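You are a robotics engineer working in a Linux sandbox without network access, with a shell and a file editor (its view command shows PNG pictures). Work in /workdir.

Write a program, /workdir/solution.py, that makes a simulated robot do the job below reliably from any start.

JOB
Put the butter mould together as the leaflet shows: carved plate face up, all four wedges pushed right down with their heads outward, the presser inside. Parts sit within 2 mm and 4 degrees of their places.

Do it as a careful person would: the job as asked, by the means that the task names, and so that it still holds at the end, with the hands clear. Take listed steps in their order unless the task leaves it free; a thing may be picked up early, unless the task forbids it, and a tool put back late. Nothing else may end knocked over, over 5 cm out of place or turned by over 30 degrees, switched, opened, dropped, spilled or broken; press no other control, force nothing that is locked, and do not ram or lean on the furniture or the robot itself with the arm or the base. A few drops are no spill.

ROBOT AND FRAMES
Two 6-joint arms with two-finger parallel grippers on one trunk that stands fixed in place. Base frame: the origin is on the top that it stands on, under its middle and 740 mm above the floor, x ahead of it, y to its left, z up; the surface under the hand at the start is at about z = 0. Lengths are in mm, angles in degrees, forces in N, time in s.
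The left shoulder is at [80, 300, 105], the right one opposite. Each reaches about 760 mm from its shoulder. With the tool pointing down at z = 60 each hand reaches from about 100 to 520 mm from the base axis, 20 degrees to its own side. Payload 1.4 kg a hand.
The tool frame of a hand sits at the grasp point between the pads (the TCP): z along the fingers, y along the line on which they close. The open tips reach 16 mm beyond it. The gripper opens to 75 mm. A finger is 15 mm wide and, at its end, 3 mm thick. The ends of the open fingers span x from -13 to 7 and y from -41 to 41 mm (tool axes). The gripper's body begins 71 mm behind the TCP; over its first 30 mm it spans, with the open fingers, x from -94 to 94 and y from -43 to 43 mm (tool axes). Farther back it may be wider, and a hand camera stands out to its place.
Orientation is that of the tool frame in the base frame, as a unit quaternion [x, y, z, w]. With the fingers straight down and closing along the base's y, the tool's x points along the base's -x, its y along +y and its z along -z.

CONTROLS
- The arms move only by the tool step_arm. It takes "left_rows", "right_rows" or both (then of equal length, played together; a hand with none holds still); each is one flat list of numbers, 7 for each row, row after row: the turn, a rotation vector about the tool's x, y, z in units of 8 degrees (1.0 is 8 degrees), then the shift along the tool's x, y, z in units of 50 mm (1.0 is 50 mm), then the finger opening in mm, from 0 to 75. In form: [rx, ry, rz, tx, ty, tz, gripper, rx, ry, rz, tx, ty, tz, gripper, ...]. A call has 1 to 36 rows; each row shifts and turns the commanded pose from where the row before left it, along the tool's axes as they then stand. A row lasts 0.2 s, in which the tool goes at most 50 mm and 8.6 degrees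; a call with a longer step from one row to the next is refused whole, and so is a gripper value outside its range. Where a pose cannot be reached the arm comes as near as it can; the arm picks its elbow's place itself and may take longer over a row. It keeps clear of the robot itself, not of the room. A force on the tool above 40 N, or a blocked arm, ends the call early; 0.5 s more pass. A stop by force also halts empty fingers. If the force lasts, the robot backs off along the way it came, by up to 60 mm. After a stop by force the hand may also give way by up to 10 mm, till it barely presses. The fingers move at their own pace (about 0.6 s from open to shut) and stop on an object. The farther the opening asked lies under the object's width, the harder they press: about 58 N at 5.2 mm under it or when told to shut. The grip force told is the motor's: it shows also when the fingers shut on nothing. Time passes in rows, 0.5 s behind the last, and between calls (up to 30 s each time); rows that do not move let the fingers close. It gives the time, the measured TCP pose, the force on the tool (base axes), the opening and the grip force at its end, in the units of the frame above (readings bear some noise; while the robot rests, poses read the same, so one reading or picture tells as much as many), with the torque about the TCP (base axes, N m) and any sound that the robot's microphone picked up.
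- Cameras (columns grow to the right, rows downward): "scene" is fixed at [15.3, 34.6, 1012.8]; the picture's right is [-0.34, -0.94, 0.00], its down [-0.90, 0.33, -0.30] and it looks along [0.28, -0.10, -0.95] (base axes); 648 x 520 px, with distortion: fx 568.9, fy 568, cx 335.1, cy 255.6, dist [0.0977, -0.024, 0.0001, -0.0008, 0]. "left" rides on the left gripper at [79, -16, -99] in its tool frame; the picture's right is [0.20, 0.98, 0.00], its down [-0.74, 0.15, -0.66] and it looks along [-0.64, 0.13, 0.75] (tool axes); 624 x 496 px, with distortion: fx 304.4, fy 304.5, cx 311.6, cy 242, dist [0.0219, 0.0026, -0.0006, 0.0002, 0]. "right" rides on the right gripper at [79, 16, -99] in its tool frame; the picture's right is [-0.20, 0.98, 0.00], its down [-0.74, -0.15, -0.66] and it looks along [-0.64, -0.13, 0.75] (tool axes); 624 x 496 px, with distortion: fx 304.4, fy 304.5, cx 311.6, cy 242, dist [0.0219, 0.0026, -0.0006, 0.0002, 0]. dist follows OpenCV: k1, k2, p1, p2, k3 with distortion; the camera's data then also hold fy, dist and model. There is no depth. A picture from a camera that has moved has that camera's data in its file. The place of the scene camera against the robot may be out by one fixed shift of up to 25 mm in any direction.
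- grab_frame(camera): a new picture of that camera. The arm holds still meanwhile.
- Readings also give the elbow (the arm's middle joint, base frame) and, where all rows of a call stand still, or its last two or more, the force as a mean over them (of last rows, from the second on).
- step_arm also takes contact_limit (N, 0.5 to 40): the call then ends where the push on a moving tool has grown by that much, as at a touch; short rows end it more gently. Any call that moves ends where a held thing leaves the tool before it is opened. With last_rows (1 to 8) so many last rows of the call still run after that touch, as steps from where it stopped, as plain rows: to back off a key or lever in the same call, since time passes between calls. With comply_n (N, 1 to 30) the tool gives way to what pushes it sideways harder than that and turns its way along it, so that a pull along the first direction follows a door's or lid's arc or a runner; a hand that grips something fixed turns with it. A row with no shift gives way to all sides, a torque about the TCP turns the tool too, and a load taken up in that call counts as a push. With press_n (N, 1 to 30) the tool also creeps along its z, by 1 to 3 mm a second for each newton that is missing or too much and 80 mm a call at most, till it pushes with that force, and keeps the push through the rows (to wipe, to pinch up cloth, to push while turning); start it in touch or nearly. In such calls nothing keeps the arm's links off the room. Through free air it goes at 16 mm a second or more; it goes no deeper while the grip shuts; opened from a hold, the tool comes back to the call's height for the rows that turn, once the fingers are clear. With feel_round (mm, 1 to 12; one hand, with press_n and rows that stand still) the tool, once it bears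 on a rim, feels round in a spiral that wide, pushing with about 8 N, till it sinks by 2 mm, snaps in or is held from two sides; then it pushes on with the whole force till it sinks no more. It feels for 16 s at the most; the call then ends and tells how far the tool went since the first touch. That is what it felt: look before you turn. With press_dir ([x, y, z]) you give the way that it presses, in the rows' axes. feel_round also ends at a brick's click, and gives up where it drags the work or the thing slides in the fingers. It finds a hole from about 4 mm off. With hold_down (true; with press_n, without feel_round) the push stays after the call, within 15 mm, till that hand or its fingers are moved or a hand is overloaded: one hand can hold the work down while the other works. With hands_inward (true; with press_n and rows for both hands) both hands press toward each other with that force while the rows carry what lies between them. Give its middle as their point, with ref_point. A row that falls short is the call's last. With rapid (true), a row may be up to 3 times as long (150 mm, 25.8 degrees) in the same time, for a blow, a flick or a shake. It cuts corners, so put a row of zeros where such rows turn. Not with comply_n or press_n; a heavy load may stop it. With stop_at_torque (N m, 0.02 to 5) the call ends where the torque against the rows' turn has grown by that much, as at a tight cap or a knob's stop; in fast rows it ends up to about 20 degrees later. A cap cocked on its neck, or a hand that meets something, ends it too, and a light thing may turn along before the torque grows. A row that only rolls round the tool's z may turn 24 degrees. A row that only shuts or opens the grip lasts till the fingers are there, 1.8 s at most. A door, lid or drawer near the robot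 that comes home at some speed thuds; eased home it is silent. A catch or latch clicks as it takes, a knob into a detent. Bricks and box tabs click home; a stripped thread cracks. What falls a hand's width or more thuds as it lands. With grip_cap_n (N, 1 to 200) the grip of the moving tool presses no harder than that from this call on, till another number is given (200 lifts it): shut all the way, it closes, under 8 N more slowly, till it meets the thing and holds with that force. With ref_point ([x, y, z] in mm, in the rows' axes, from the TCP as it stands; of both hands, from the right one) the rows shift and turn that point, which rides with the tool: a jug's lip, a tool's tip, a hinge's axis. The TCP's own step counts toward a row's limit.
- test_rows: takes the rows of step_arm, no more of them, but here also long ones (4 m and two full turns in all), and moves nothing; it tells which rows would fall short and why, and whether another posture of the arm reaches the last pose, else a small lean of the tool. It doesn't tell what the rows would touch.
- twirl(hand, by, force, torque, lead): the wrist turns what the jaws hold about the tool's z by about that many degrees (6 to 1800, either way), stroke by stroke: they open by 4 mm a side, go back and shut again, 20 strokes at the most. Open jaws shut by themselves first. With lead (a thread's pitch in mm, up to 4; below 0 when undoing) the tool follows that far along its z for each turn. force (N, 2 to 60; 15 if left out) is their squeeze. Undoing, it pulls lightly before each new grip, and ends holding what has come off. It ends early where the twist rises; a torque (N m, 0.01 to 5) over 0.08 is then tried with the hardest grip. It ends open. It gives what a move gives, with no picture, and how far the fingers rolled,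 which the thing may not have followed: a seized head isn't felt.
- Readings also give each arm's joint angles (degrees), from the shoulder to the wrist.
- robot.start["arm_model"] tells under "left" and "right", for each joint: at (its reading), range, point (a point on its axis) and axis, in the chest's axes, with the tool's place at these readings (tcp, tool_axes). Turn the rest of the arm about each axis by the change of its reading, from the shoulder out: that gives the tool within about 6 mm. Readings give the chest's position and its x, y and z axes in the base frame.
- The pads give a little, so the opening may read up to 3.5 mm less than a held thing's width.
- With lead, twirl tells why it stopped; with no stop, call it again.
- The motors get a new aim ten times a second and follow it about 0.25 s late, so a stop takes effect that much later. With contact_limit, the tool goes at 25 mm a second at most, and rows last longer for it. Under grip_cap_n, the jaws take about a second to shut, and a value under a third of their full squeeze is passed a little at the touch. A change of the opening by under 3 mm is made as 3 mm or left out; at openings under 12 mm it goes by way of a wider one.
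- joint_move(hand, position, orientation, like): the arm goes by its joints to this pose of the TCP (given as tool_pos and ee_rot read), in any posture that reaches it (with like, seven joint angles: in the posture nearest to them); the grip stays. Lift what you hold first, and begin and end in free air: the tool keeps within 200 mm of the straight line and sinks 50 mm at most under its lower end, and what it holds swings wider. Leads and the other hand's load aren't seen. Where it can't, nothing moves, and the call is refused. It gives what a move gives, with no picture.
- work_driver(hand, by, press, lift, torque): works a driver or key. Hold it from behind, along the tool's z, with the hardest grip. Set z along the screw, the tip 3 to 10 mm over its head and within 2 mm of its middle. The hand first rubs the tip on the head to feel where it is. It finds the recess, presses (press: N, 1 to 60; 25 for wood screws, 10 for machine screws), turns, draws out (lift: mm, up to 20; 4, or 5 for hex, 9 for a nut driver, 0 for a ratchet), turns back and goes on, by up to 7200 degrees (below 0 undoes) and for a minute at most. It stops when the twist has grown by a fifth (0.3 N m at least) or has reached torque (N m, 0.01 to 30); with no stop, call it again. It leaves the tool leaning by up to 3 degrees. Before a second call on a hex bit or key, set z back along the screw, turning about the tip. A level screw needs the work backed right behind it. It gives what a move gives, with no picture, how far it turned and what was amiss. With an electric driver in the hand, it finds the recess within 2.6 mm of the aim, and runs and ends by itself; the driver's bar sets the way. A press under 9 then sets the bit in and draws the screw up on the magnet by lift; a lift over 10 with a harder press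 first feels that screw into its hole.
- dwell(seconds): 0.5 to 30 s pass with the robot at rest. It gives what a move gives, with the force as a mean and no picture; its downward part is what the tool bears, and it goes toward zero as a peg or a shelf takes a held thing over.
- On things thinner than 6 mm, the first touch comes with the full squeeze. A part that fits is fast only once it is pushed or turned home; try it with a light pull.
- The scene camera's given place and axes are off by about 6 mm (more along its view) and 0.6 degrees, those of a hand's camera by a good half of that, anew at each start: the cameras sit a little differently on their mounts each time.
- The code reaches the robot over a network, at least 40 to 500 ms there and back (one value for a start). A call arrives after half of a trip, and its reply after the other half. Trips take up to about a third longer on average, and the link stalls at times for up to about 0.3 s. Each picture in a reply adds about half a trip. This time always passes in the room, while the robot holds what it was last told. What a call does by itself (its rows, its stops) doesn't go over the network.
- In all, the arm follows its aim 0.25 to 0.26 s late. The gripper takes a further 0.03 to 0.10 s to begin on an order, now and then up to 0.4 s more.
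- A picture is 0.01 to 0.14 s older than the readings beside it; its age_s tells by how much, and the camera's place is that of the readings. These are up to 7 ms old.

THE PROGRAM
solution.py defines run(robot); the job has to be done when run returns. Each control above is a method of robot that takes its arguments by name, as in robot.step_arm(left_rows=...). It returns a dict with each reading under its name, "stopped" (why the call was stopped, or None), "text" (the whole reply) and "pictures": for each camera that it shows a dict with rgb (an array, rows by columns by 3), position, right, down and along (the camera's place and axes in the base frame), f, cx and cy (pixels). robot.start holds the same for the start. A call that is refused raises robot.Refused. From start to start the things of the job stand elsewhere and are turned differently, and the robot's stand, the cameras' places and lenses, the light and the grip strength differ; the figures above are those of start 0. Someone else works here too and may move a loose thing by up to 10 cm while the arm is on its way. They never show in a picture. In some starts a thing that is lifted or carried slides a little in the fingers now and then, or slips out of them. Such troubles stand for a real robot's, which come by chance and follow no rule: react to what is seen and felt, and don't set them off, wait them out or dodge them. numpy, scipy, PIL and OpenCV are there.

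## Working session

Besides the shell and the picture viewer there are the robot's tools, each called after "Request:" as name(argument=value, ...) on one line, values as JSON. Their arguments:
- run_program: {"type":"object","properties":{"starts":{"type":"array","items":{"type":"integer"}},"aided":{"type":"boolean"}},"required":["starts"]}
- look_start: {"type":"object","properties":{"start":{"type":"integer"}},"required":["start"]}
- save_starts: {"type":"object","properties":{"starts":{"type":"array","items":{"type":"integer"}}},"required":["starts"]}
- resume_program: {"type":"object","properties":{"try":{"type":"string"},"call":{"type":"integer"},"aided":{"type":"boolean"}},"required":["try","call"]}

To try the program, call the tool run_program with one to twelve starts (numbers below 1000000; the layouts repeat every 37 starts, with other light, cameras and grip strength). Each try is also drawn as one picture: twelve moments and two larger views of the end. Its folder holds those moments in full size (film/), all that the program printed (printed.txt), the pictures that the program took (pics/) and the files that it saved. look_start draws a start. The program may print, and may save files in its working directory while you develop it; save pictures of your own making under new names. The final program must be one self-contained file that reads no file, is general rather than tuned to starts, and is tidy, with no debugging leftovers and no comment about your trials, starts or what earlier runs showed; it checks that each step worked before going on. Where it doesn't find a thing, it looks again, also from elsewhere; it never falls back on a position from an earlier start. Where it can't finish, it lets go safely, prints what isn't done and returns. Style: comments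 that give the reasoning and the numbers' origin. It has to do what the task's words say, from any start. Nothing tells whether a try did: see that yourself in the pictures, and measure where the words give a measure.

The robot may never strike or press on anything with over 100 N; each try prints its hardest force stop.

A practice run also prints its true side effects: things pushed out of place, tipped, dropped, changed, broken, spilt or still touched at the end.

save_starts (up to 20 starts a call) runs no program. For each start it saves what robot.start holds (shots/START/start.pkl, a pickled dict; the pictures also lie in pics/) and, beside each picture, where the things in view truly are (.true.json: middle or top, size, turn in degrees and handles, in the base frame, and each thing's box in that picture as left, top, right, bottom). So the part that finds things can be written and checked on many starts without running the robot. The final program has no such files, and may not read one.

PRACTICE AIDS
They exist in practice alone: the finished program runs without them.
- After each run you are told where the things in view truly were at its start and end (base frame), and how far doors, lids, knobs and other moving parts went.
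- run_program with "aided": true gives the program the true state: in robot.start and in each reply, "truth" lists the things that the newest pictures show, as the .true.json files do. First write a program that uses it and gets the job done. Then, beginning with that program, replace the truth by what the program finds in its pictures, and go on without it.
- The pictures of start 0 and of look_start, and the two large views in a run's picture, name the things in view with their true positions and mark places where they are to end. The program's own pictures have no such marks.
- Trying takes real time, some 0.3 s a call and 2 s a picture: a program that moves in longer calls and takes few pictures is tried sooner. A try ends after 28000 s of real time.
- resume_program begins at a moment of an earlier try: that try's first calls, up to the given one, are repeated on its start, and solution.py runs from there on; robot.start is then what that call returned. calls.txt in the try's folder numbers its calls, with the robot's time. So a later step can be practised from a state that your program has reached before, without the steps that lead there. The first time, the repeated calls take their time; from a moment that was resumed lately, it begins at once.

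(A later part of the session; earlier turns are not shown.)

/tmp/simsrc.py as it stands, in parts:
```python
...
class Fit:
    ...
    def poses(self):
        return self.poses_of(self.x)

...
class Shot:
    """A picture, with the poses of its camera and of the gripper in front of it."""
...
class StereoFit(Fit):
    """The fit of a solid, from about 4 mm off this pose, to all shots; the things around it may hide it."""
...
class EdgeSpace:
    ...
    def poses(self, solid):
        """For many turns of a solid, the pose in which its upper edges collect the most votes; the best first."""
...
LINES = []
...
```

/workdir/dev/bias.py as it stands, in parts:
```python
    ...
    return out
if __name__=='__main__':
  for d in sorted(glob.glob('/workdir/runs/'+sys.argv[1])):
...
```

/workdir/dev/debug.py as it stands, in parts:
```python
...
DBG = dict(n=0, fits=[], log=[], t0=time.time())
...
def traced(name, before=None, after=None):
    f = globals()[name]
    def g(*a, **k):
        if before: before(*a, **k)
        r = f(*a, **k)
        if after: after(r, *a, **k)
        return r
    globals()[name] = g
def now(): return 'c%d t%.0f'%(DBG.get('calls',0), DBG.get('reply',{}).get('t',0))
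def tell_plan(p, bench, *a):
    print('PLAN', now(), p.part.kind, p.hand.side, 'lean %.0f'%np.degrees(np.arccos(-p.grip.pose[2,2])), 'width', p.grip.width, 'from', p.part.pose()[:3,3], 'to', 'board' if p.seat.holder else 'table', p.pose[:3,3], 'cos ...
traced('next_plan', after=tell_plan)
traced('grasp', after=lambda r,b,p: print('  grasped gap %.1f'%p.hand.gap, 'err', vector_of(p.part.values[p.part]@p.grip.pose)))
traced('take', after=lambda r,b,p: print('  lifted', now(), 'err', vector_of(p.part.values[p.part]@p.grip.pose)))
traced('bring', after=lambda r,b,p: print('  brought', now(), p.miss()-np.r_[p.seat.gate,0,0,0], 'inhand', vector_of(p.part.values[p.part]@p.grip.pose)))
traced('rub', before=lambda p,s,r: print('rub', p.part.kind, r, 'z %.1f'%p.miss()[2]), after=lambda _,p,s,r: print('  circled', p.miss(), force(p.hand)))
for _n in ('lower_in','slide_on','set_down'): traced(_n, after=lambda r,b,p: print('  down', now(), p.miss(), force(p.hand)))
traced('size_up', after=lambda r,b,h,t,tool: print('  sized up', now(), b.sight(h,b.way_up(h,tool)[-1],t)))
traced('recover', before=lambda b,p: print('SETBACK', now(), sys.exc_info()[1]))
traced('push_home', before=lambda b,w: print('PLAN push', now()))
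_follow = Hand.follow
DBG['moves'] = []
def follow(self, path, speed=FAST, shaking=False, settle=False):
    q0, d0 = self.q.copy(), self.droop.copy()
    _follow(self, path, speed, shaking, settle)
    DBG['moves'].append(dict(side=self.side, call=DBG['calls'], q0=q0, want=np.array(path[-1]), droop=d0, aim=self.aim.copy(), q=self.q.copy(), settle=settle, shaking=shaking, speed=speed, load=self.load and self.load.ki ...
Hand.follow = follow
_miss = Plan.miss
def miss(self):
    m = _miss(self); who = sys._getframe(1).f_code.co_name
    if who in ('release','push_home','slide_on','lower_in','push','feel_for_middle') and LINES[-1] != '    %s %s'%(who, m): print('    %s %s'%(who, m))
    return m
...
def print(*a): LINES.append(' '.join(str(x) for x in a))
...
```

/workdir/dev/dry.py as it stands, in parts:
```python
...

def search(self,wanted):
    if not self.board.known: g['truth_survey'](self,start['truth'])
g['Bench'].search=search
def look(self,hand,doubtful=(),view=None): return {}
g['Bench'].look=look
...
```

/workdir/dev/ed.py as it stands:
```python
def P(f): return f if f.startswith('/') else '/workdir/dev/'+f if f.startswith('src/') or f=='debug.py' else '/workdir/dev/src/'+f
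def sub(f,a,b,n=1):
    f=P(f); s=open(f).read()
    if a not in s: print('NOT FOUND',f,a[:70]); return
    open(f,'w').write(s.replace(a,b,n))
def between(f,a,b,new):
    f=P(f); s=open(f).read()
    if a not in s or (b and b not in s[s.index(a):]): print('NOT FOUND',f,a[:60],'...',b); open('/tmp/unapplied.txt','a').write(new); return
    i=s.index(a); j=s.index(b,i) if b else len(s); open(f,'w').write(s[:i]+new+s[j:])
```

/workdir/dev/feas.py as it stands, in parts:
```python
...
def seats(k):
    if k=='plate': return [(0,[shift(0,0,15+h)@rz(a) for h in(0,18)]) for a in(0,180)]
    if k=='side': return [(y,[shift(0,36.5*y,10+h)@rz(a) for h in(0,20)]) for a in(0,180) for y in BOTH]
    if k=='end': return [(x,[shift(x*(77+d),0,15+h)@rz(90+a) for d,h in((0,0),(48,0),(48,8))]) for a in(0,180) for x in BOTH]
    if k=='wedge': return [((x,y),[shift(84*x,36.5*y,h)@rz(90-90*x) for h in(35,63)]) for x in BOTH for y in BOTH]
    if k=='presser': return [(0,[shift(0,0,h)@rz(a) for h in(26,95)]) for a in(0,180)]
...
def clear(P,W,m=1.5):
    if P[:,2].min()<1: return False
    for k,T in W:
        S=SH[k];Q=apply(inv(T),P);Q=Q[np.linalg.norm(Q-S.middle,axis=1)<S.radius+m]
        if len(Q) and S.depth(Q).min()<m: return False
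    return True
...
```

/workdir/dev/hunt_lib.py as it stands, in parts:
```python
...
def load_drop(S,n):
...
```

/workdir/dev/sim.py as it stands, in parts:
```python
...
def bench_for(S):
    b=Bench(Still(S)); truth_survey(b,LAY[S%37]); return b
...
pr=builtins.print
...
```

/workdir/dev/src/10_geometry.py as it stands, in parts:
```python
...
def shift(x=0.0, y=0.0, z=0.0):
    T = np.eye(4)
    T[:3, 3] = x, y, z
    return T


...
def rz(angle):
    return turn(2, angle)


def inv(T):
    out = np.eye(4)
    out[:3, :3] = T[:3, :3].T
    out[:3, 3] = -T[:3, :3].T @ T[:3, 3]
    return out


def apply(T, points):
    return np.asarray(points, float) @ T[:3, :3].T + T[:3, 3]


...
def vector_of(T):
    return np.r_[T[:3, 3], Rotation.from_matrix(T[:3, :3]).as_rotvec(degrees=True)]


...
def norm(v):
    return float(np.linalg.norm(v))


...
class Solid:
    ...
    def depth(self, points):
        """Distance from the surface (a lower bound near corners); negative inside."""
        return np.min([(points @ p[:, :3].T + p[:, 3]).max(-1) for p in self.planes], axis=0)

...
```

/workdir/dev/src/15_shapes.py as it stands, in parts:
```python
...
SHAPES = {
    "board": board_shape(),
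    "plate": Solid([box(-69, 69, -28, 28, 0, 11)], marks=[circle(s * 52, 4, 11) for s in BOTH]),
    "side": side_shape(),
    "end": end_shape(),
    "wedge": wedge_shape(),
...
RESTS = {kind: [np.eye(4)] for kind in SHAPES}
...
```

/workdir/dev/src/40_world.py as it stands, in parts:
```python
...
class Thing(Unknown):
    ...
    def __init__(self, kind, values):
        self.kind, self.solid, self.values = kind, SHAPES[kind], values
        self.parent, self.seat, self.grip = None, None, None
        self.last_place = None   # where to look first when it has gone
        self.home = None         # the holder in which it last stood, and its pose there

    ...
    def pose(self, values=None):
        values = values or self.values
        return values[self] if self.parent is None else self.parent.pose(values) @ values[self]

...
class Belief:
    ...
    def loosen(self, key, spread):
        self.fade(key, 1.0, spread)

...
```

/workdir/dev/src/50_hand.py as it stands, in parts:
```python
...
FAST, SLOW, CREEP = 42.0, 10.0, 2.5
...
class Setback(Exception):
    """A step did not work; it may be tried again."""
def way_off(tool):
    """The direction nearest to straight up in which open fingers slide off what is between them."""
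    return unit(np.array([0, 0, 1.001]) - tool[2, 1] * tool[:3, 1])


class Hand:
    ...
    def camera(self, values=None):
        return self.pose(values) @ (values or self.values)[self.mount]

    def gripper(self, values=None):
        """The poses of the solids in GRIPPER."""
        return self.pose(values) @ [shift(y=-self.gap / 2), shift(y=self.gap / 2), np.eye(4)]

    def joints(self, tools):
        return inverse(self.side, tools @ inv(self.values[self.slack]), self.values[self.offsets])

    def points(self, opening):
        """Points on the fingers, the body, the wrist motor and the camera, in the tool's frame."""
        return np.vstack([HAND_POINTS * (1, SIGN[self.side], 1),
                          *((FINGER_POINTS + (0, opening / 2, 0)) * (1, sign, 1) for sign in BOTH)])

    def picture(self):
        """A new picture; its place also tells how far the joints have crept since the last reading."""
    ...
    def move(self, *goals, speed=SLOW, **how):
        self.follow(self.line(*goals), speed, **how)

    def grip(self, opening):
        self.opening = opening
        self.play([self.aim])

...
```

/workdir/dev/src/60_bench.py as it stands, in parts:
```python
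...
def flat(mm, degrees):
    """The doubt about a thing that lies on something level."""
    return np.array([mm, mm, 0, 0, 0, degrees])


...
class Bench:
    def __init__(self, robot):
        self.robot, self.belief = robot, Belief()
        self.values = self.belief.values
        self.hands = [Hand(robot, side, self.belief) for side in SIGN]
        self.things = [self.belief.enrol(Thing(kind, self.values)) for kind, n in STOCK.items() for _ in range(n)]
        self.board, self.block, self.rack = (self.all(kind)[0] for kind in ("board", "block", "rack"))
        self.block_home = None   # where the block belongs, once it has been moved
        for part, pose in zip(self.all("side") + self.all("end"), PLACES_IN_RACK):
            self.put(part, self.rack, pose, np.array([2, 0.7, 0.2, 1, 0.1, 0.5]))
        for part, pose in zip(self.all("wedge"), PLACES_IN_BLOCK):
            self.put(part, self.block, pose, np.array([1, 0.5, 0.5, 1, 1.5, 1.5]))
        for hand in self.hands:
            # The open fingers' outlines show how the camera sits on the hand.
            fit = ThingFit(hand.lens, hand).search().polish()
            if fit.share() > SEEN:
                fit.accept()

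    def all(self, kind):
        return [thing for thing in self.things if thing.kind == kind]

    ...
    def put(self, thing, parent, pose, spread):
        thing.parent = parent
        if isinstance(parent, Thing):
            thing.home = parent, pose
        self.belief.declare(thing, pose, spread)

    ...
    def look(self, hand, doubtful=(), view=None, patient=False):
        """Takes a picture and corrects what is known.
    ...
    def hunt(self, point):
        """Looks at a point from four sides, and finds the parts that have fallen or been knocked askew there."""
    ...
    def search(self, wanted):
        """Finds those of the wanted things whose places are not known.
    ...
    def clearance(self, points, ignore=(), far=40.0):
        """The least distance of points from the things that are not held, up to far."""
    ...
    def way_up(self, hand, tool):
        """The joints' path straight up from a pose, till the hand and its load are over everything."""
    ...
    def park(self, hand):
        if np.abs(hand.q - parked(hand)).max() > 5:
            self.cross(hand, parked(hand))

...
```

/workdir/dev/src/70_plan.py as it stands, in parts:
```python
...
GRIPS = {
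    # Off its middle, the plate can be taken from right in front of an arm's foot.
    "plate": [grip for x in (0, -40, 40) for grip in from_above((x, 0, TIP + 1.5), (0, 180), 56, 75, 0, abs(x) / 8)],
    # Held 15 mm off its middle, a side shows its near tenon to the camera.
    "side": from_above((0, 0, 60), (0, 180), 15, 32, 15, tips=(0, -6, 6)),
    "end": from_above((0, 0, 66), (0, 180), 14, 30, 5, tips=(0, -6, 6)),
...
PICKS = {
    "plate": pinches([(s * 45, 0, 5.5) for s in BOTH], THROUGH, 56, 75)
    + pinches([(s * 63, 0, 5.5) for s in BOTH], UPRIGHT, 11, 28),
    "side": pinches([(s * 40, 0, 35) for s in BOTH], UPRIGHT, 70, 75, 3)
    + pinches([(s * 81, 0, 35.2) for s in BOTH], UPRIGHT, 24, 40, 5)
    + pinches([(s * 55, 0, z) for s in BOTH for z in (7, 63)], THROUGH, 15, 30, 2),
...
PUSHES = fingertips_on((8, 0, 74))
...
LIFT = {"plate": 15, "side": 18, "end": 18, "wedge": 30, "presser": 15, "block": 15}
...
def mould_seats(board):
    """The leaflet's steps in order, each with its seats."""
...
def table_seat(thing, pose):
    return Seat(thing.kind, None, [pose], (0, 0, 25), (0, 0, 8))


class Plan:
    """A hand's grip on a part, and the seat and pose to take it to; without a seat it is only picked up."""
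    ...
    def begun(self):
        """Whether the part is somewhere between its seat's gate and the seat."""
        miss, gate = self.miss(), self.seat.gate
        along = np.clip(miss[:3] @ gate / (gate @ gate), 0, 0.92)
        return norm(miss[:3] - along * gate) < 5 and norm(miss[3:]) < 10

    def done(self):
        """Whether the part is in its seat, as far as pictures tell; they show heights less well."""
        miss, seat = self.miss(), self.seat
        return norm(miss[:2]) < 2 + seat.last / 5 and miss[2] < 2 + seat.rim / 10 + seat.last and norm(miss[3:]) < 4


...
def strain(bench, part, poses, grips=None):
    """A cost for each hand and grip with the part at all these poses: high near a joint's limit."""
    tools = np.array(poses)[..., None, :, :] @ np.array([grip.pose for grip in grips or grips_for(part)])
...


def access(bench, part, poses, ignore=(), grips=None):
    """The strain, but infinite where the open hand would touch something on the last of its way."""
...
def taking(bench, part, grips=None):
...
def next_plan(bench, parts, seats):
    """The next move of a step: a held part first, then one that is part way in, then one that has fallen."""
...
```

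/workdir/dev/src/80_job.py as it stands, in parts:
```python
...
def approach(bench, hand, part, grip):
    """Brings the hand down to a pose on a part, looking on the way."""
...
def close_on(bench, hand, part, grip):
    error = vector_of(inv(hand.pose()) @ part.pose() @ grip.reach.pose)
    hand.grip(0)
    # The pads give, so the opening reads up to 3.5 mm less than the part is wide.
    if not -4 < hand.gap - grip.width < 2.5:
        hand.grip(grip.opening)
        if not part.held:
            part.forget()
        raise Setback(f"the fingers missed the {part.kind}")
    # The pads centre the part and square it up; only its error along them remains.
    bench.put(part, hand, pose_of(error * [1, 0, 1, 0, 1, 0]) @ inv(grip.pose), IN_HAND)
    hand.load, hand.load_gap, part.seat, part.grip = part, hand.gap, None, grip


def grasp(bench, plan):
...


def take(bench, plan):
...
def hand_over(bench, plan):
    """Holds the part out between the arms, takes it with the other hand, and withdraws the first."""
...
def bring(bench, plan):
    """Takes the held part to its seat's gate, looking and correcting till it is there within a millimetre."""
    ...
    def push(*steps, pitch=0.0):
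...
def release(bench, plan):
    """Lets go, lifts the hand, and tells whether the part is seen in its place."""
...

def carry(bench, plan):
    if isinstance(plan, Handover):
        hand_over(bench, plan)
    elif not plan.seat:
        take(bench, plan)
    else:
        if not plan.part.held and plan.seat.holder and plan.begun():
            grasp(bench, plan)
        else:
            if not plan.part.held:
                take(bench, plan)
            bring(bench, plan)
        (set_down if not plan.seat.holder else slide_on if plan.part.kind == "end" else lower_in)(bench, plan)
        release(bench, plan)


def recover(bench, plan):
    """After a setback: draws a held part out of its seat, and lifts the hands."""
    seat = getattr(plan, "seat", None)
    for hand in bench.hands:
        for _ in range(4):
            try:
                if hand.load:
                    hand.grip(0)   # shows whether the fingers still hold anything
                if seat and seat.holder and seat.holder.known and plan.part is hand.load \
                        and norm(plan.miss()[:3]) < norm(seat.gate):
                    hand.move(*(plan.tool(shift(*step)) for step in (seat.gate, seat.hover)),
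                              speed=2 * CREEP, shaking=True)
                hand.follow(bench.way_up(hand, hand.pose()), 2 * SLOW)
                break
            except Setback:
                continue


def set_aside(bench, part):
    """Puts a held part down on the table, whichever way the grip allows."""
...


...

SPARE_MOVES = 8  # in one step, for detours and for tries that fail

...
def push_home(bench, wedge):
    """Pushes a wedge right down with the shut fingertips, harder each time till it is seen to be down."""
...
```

```bash
cd /workdir; cat > /tmp/e.py <<'E'
import sys; sys.path.insert(0,'/workdir/dev')
from ed import *
between('80_job.py','def carry(bench, plan):','def recover','''def push_home(bench, wedge, force):
    """Pushes a wedge down with the shut fingertips, and tells whether it is then seen to be right down."""
    costs = np.maximum(access(bench, wedge, [wedge.pose()], [wedge], PUSHES),
                       strain(bench, wedge, [wedge.pose() @ shift(z=-force)], PUSHES))
    h, g = np.unravel_index((costs + [push.cost for push in PUSHES]).argmin(), costs.shape)
    if not np.isfinite(costs[h, g]):
        raise Setback("no hand can push the wedge")
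    hand, plan = bench.hands[h], Plan(0, bench.hands[h], wedge, PUSHES[g], wedge.seat, wedge.seat.poses[0])
    approach(bench, hand, wedge, plan.grip)
    hand.move(bench.board.pose() @ plan.pose @ shift(z=-force) @ plan.grip.pose, speed=CREEP)
    hand.move(shift(z=25) @ hand.pose())
    bench.belief.loosen(wedge, np.array([1, 0.5, 1 + abs(plan.miss()[2]), 1, 1, 1]))
    bench.belief.loosen(bench.board, flat(1.0, 0.3))
    hand.follow(bench.way_up(hand, hand.pose()), 2 * SLOW)
    hand.grip(75)
    verdicts = bench.look(hand, [wedge])
    return wedge.known and verdicts.get(wedge) is not False and plan.miss()[2] < 1.5


def carry(bench, plan):
    if isinstance(plan, Handover):
        hand_over(bench, plan)
    elif not plan.seat:
        take(bench, plan)
    else:
        if not plan.part.held and plan.seat.holder and plan.begun():
            grasp(bench, plan)
        else:
            if not plan.part.held:
                take(bench, plan)
            bring(bench, plan)
        (set_down if not plan.seat.holder else slide_on if plan.part.kind == "end" else lower_in)(bench, plan)
        release(bench, plan)


''')
between('80_job.py','SPARE_MOVES = 8',None,'''MOST_MOVES = 50                # the job takes 14 when all goes well
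PUSH_FORCES = (10, 10, 18, 26)  # N; a wedge that is not down is pushed again, and harder


class Job:
    """The leaflet's steps. What to do next follows from what is seen, so any mishap is simply made good."""

    def __init__(self, robot):
        self.bench = Bench(robot)
        self.steps = mould_seats(self.bench.board)
        self.pushes = dict.fromkeys(self.bench.all("wedge"), 0)
        self.firm = set()   # the wedges that are right down
        self.plan, self.inspected = None, False

    def undone(self):
        """The seats of each step that is not complete."""
        self.firm = {wedge for wedge in self.firm if wedge.seat}
        return [seats for seats in self.steps if any(
            part.seat not in seats or part.kind == "wedge" and part not in self.firm
            for part in self.bench.all(seats[0].kind))]

    def inspect(self):
        """Looks at the mould from all sides; a part that is not where it should be loses its seat."""
        self.bench.search([self.bench.board])
        self.bench.hunt(self.bench.board.pose()[:2, 3])

    def advance(self, seats):
        """Makes one move of a step."""
        bench, self.plan = self.bench, None
        parts = bench.all(seats[0].kind)
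        for hand in bench.hands:
            if hand.load and all(hand.load is not part.root for part in parts):
                return set_aside(bench, hand.load)
        bench.search([bench.board, *parts])
        for part, seat in itertools.product(parts, seats):
            if seat.holder and not part.seat and not part.held \\
                    and any(Plan(0, None, part, None, seat, pose).done() for pose in seat.poses):
                part.seat = seat
                return None
        if waiting := [part for part in parts if part.seat not in seats]:
            self.plan = next_plan(bench, waiting, [seat for seat in seats if all(seat is not p.seat for p in parts)])
            if self.plan.part is bench.block and self.steps[-1][0].kind != "block":
                self.steps.append([table_seat(bench.block, bench.block.pose())])
            return carry(bench, self.plan)
        wedge = next(part for part in parts if part not in self.firm)
        if self.pushes[wedge] == len(PUSH_FORCES):
            raise Setback("a wedge does not go right down")
        self.pushes[wedge] += 1
        if push_home(bench, wedge, PUSH_FORCES[self.pushes[wedge] - 1]):
            self.firm.add(wedge)
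        return None

    def work(self):
        """Goes on till the mould is together; returns the reason if it has to give up."""
        troubles = []
        for _ in range(MOST_MOVES):
            try:
                if not self.bench.surveyed:
                    self.bench.search(self.bench.things)
                    self.bench.surveyed = True
                # The same trouble twice may mean that an earlier part has come out of place.
                if troubles and troubles.count(troubles[-1]) > 1 and not self.inspected:
                    self.inspected = True
                    self.inspect()
                if not self.undone():
                    self.inspect()
                if not self.undone():
                    return None
                self.advance(self.undone()[0])
            except Setback as reason:
                troubles.append(str(reason))
                self.inspected = False
                recover(self.bench, self.plan)
                if troubles.count(troubles[-1]) > 4:
                    break
        return troubles[-1] if troubles else "a part does not stay in its place"

    def withdraw(self):
        """Puts down whatever is still held, and parks both arms."""
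        for hand in self.bench.hands:
            for _ in range(3):
                try:
                    if hand.load:
                        set_aside(self.bench, hand.load)
                    self.bench.park(hand)
                    break
                except Setback:
                    recover(self.bench, None)


def run(robot):
    job = Job(robot)
    trouble = job.work()
    job.withdraw()
    if trouble:
        print(f"Not done, because {trouble}. Not in place:", ", ".join(seats[0].kind for seats in job.undone()))
''')
sub('60_bench.py','''        self.block_home = None   # where the block belongs, once it has been moved
''','''        self.surveyed = False
''')
sub('debug.py',"traced('push_home', before=lambda b,w: print('PLAN push', now()))","traced('push_home', before=lambda b,w,f: print('PLAN push', f, now()))")
between('debug.py','def tell_plan','traced(\'next_plan\'','''def tell_plan(p, bench, *a):
    if isinstance(p, Handover): return print('HANDOVER', now(), p.part.kind, 'to', p.hand.side, 'width', p.grip.width, vector_of(p.grip.pose), 'at', vector_of(p.pose), 'cost %.1f'%p.cost)
    if not p.seat: return print('PICK', now(), p.part.kind, p.hand.side, 'width', p.grip.width, vector_of(p.grip.pose), 'lean %.0f'%np.degrees(np.arccos(-(p.part.pose()@p.grip.pose)[2,2])), 'from', p.part.pose()[:3,3], 'cost %.1f'%p.cost)
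    print('PLAN', now(), p.part.kind, p.hand.side, 'lean %.0f'%np.degrees(np.arccos(-p.grip.pose[2,2])), 'tipped' if p.grip.reach is not p.grip else '', 'width', p.grip.width, 'from', p.part.pose()[:3,3], 'to', 'board' if p.seat.holder else 'table', p.pose[:3,3], 'cost %.1f'%p.cost)
_lay = Bench.lay
def lay(self, part, T):
    _lay(self, part, T); print('LAID', now(), part.kind, part.parent and part.parent.kind, apply(part.pose(), part.solid.middle).round(), 'tilt %.0f'%np.degrees(np.arccos(np.clip(part.pose()[2,2],-1,1))))
Bench.lay = lay
_sort = Bench.sort_out
def sort_out(self, shots, point):
    t0 = time.process_time(); DBG['stereo'] = []; _sort(self, shots, point); DBG['fits'] = []
    print('  HUNT', now(), point, len(shots), '(%.0fs)'%(time.process_time()-t0), ' '.join(DBG['stereo'][:24]))
Bench.sort_out = sort_out
_stereo = StereoFit.__init__
def stereo(self, shots, solid, *a):
    _stereo(self, shots, solid, *a); DBG.setdefault('stereo',[]).append('%s %d/%.2f'%([k for k in SHAPES if SHAPES[k] is solid][0][:3], self.count[0], self.share))
StereoFit.__init__ = stereo
''')
sub('debug.py',"traced('grasp', after=lambda r,b,p: print('  grasped gap %.1f'%p.hand.gap, 'err', vector_of(p.part.values[p.part]@p.grip.pose)))","traced('close_on', after=lambda r,b,h,p,g: print('  grasped gap %.1f'%h.gap, 'err', vector_of(p.values[p]@g.pose)))\ntraced('hand_over', after=lambda r,b,p: print('  handed', now(), 'err', vector_of(p.part.values[p.part]@p.grip.pose)))")
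sub('debug.py',"if who in ('release',","if who in ('done',")
sub('debug.py',"if who in ('done',","if (who != 'done' or sys._getframe(2).f_code.co_name == 'release') and who in ('done',")
E
python3 /tmp/e.py; python3 dev/build.py debug; sed -i 's/def search(self,wanted):/def hunt(self,p): pass\ng["Bench"].hunt=hunt\ndef search(self,wanted):/; s/def look(self,hand,doubtful=(),view=None)/def look(self,hand,doubtful=(),view=None,patient=False)/' dev/dry.py; python3 dev/dry.py 3; cat /tmp/dry/debug.txt | grep -v "^ " | head -40
```

```text
END c235 t365 real 12
t 365.1999999999878
PLAN c0 t0 plate left lean 5  width 56 from [238. -60.   0.] to board [ 0.  0. 16.] cost 0.9
PLAN c18 t32 side left lean 5  width 15 from [254.48 472.04   8.  ] to board [ 0.  36.5 11. ] cost 1.1
PLAN c33 t54 side left lean 5  width 15 from [203.43 462.12   8.  ] to board [  0.  -36.5  11. ] cost 1.1
PLAN c48 t75 end left lean 5  width 14 from [305.52 481.96   8.  ] to board [-77.   0.  16.] cost 1.1
PLAN c65 t103 end left lean 5  width 14 from [356.57 491.88   8.  ] to board [77.  0. 16.] cost 1.4
PLAN c83 t135 wedge right lean 30  width 7 from [ 521.7  -169.08    6.  ] to board [-85.  -36.5  20.4] cost 3.6
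PLAN c100 t163 wedge right lean 35  width 7 from [ 533.45 -132.94    6.  ] to board [-85.   36.5  20.4] cost 4.9
PLAN c116 t188 block right lean 25  width 44 from [ 537. -122.    0.] to table [350.   0.   0.] cost 3.2
PLAN c130 t214 wedge left lean 10  width 7 from [317.75  55.86   6.  ] to board [85.  36.5 20.4] cost 1.6
PLAN c147 t242 wedge left lean 15  width 7 from [336.75  22.95   6.  ] to board [ 85.  -36.5  20.4] cost 1.8
PLAN push 10 c163 t265
PLAN push 10 c171 t273
PLAN push 10 c179 t283
PLAN push 10 c187 t292
PLAN c195 t300 presser right lean 40  width 28 from [ 393. -288.    0.] to board [ 0.  0. 27.] cost 5.8
PLAN c220 t336 block right lean 25  width 44 from [350.   0.   0.] to table [ 537. -122.    0.] cost 3.3
END c235 t365 real 12
```

```bash
cd /workdir; cat > /tmp/e.py <<'E'
import sys; sys.path.insert(0,'/workdir/dev')
from ed import *
sub('80_job.py','''            if self.plan.part is bench.block and self.steps[-1][0].kind != "block":
                self.steps.append([table_seat(bench.block, bench.block.pose())])
''','')
sub('80_job.py','''        self.firm = {wedge for wedge in self.firm if wedge.seat}
''','''        self.firm, block = {wedge for wedge in self.firm if wedge.seat}, self.bench.block
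        if block.taken_from is not None and self.steps[-1][0].kind != "block":
            self.steps.append([table_seat(block, block.taken_from)])
''')
sub('80_job.py','''    # The pads centre the part and''','''    if part.taken_from is None:
        part.taken_from = part.pose()
    # The pads centre the part and''')
sub('40_world.py','''        self.home = None ''','''        self.taken_from = None   # where it stood when it was first taken
        self.home = None ''')
E
python3 /tmp/e.py; cat > dev/pickplan.py <<'E'
import sys; sys.path.insert(0,'/workdir/dev')
from hunt_lib import *
def chain(b,part,seats):
    parts=b.all(part.kind); out=[]
    for k in range(5):
        t0=time.time()
        try: p=next_plan(b,[q for q in parts if q.seat not in seats],[s for s in seats if all(q.seat is not s for q in parts)])
        except Setback as e: out.append('FAIL %s %.0fs'%(e,time.time()-t0)); break
        lean=lambda T: np.degrees(np.arccos(-T[2,2])); dt=' %.0fs'%(time.time()-t0)
        if isinstance(p,Handover): out.append('HO>%s w%d c%.0f leans %d/%d'%(p.hand.side[0],p.grip.width,p.cost,lean(p.pose@p.part.grip.pose),lean(p.pose@p.grip.pose))+dt)
        elif not p.seat: out.append('PICK %s w%d lean%d c%.0f'%(p.hand.side[0],p.grip.width,lean(p.part.pose()@p.grip.pose),p.cost)+dt)
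        else:
            out.append('%s %s w%d lean%d c%.0f'%('SEAT' if p.seat.holder else 'TABLE '+p.part.kind,p.hand.side[0],p.grip.width,lean(p.pose@p.grip.pose),p.cost)+dt)
            b.put(p.part,p.seat.holder,p.pose,0); p.part.seat=p.seat
            if p.seat.holder: break
            continue
        b.put(p.part,p.hand,inv(p.grip.pose),0); p.part.grip=p.grip
    return ' | '.join(out)
def staged(b,kind):
    steps=mould_seats(b.board)
    for seats in steps:
        if seats[0].kind==kind: return seats
        for p,s in zip(b.all(seats[0].kind),seats): b.put(p,b.board,s.poses[0],0); p.seat=s
if __name__=='__main__':
  if sys.argv[1]=='drops':
    for S,n in eval(sys.argv[2]):
        D,b,r=load_drop(S,n); shots=[]; part=b.things[D['index']]; part.last_place=D['site']
        for t in b.things:
            if t.parent: t.home=(t.parent,b.values[t])
        for side,gap,pic,truth in D['pics']:
            h=b.hands[side=='right']; h.gap=gap; r.next=pic; v=h.picture(); b.look(h,view=v,patient=True); shots.append(Shot(v,h.camera(),h.gripper()))
        b.sort_out(shots,D['site']); seats=staged(b,part.kind)
        for q in b.all(part.kind):
            if q.parent is b.board:
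                q.seat=min(seats,key=lambda s:norm((s.poses[0]-b.values[q])[:3,3]))
        pr(S,n,part.kind,[l for l in LINES if 'LAID' in l],'\n    ',chain(b,part,seats),flush=True); LINES.clear()
  else:
    rng=np.random.default_rng(int(sys.argv[2]))
    for k in range(int(sys.argv[3])):
        S=rng.choice([s for s in range(37) if s!=1]); kind=sys.argv[1] if sys.argv[1]!='any' else rng.choice(['side','end','wedge','wedge']); b=bench_for(S); seats=staged(b,kind); part=b.all(kind)[rng.integers(2)]; p0=part.pose()[:2,3]
        while True:
            T=shift(*(p0+rng.normal(0,60,2)))@rz(rng.uniform(0,360))@RESTS[kind][rng.integers(1,len(RESTS[kind]))]; P=apply(T,part.solid.points)
            if b.clearance(P,[part])>2 and P[:,0].max()<540: break
        b.put(part,None,T,0); pr(S,kind,apply(T,part.solid.middle)[:2].round(),chain(b,part,seats),flush=True)
E
cd /tmp/w; export OMP_NUM_THREADS=1; python3 /workdir/dev/pickplan.py drops "[(18,0),(19,0),(24,0),(26,0),(18,1),(19,1),(22,1),(26,1),(27,1)]" > a.txt 2>&1 & timeout 400 python3 /workdir/dev/pickplan.py any 0 16 > b.txt 2>&1; wait; cat a.txt b.txt
```

```text
18 0 end ['LAID c0 t0 end None [422. 169.  22.] tilt 114'] 
     PICK l w56 lean9 c6 3s | HO>r w14 c2 leans 72/74 1s | SEAT r w14 lean10 c1 0s
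19 0 end ['LAID c0 t0 end rack [445. 207.  28.] tilt 89'] 
     PICK l w56 lean14 c3 6s | HO>r w14 c2 leans 75/87 1s | SEAT r w14 lean10 c1 0s
24 0 side ['LAID c0 t0 side rack [368. 252.  40.] tilt 56', 'LAID c0 t0 side rack [398. 278.  44.] tilt 13'] 
     PICK l w24 lean34 c8 5s | HO>r w15 c1 leans 91/73 1s | SEAT r w15 lean10 c0 0s
26 0 end ['LAID c0 t0 end None [356. 159.  51.] tilt 29', 'LAID c0 t0 end rack [400. 207.  47.] tilt 10'] 
     FAIL no hand can move the end 3s
18 1 wedge ['LAID c0 t0 wedge None [ 371. -217.    4.] tilt 90'] 
     PICK r w10 lean0 c4 5s | HO>l w7 c2 leans 64/74 1s | SEAT l w7 lean10 c1 0s
19 1 wedge ['LAID c0 t0 wedge None [ 410. -222.    4.] tilt 90'] 
     PICK r w10 lean0 c5 4s | HO>l w20 c3 leans 59/65 1s | SEAT l w20 lean10 c1 0s
22 1 wedge ['LAID c0 t0 wedge None [ 374. -250.   21.] tilt 119'] 
     PICK r w10 lean28 c3 4s | HO>l w7 c3 leans 61/87 1s | SEAT l w7 lean14 c1 0s
26 1 wedge ['LAID c0 t0 wedge None [ 452. -306.   10.] tilt 89'] 
     FAIL no hand can move the wedge 1s
27 1 wedge ['LAID c0 t0 wedge None [ 362. -342.    4.] tilt 90'] 
     PICK r w10 lean0 c4 2s | HO>l w7 c2 leans 64/74 1s | SEAT l w7 lean10 c1 0s
31 wedge [493. -49.] FAIL no hand can move the wedge 1s
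20 wedge [ 349. -136.] PICK r w10 lean0 c5 1s | HO>l w7 c3 leans 65/69 1s | SEAT l w7 lean25 c0 0s
0 wedge [ 462. -289.] PICK r w10 lean0 c5 2s | HO>l w7 c3 leans 54/46 1s | SEAT l w7 lean14 c1 0s
0 wedge [ 467. -319.] PICK r w10 lean14 c5 2s | HO>l w7 c3 leans 57/95 1s | SEAT l w7 lean14 c1 0s
29 wedge [482. -21.] PICK r w19 lean14 c43 5s | HO>l w7 c41 leans 74/71 3s | HO>r w7 c2 leans 74/69 1s | SEAT r w7 lean4 c1 0s
9 wedge [ 356. -115.] PICK r w10 lean0 c5 6s | HO>l w7 c3 leans 65/69 1s | SEAT l w7 lean25 c0 0s
7 side [197. 611.] PICK l w70 lean14 c7 4s | HO>r w15 c3 leans 73/71 0s | SEAT r w15 lean25 c1 0s
27 side [405. 123.] PICK l w70 lean14 c6 5s | HO>r w15 c1 leans 86/76 1s | SEAT r w15 lean10 c0 0s
34 wedge [ 498. -150.] PICK r w10 lean0 c5 3s | HO>l w7 c3 leans 65/69 1s | SEAT l w7 lean25 c1 0s
28 end [317. 240.] PICK l w56 lean14 c5 3s | HO>r w14 c3 leans 79/81 0s | SEAT r w14 lean14 c1 0s
9 side [270. 545.] PICK l w24 lean29 c9 5s | HO>r w15 c3 leans 81/71 0s | SEAT r w15 lean19 c1 0s
21 end [461. 166.] PICK l w56 lean14 c4 4s | HO>r w14 c2 leans 83/98 1s | SEAT r w14 lean0 c1 0s
11 side [200. 490.] PICK l w24 lean29 c9 4s | HO>r w15 c2 leans 77/61 0s | SEAT r w15 lean14 c1 0s
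36 wedge [333. -71.] PICK r w10 lean14 c5 3s | HO>l w7 c2 leans 45/79 1s | SEAT l w7 lean4 c1 0s
18 side [243. 387.] PICK l w70 lean29 c8 6s | HO>r w15 c2 leans 35/55 1s | SEAT r w15 lean4 c1 0s
21 end [207. 179.] PICK l w56 lean14 c4 5s | HO>r w14 c2 leans 83/98 1s | SEAT r w14 lean0 c1 0s
```

```bash
cd /tmp/w; cat > /tmp/p.py <<'E'
import sys; sys.path.insert(0,'/workdir/dev')
from pickplan import *
def why(b,part,grips,n=6):
    out=[]
    for h,hand in enumerate(b.hands):
        for g in grips:
            T=part.pose()@g.reach.pose; r=min(hand.joints(T)[1],hand.joints(shift(z=LIFT[part.kind])@T)[1])
            if r<-3: continue
            P=apply(T,hand.points(g.reach.opening)); P=np.vstack([P+k*way_off(T) for k in (0,8,18,30)])
            cs={t.kind+str(i):t.solid.depth(apply(inv(t.pose()),P)).min() for i,t in enumerate(b.things) if t.known and norm((t.pose()-T)[:3,3])<250}
            k=min(cs,key=cs.get); out.append((min(cs[k]-2,P[:,2].min()-.5,r-3),hand.side,g.width,r,k,cs[k],P[:,2].min(),T[2,1],np.degrees(np.arccos(-T[2,2]))))
    for o in sorted(out,key=lambda o:-o[0])[:n]: pr('  %.1f %s w%d room %.1f %s %.1f low %.1f cz %.2f lean %.0f'%o)
for S,n in [(26,0),(26,1)]:
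        D,b,r=load_drop(S,n); shots=[]; part=b.things[D['index']]; part.last_place=D['site']
        for t in b.things:
            if t.parent: t.home=(t.parent,b.values[t])
        for side,gap,pic,truth in D['pics']:
            h=b.hands[side=='right']; h.gap=gap; r.next=pic; v=h.picture(); b.look(h,view=v,patient=True); shots.append(Shot(v,h.camera(),h.gripper()))
        b.sort_out(shots,D['site'])
        for part in b.all(part.kind):
          if part.fallen: pr(S,n,part.kind,vector_of(part.pose())); why(b,part,GRIPS[part.kind],3); why(b,part,PICKS[part.kind]); pr(np.isfinite(taking(b,part)).sum(),np.isfinite(taking(b,part,PICKS[part.kind])).sum())
E
python3 /tmp/p.py
```

```text
26 0 end [341.65 169.94  17.38  -6.66  32.4  -95.58]
  -7.1 left w14 room -1.5 end4 -5.1 low 46.0 cz -0.43 lean 54
  -7.1 left w14 room -2.3 end4 -5.1 low 53.7 cz -0.43 lean 50
  -7.2 left w14 room 3.4 end4 -5.2 low 46.3 cz -0.33 lean 53
  1.6 left w14 room 7.9 end5 3.6 low 38.8 cz -0.43 lean 50
  0.3 left w14 room 3.3 end5 2.8 low 32.2 cz -0.43 lean 38
  -0.1 left w14 room 8.5 end5 1.9 low 37.5 cz -0.43 lean 50
  -0.8 right w14 room 2.2 side3 3.9 low 32.2 cz 0.43 lean 39
  -1.0 left w14 room 2.0 end5 6.3 low 36.2 cz -0.43 lean 38
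  -1.2 right w14 room 1.8 side3 5.2 low 36.1 cz 0.43 lean 39
0 2
26 1 wedge [ 449.89 -343.02   18.34  -42.12   91.99   83.01]
  -18.4 left w20 room 7.8 block11 -15.0 low -17.9 cz -0.87 lean 63
  -18.4 right w20 room 33.3 block11 -15.0 low -17.9 cz -0.87 lean 63
  -23.4 left w20 room 8.9 block11 -14.8 low -22.9 cz -0.87 lean 64
  -9.3 right w10 room 28.4 block11 -7.0 low -8.8 cz 0.87 lean 63
  -10.2 right w10 room 28.6 presser10 -8.2 low -9.7 cz 0.87 lean 63
  -11.6 right w10 room 29.0 presser10 -9.6 low -11.0 cz 0.87 lean 63
  -12.5 right w10 room 20.2 block11 -10.5 low 0.7 cz 0.87 lean 61
  -12.7 right w10 room 21.0 block11 -10.7 low -1.7 cz 0.87 lean 61
  -12.8 right w10 room 20.5 block11 -10.8 low -0.2 cz 0.87 lean 61
0 0
```

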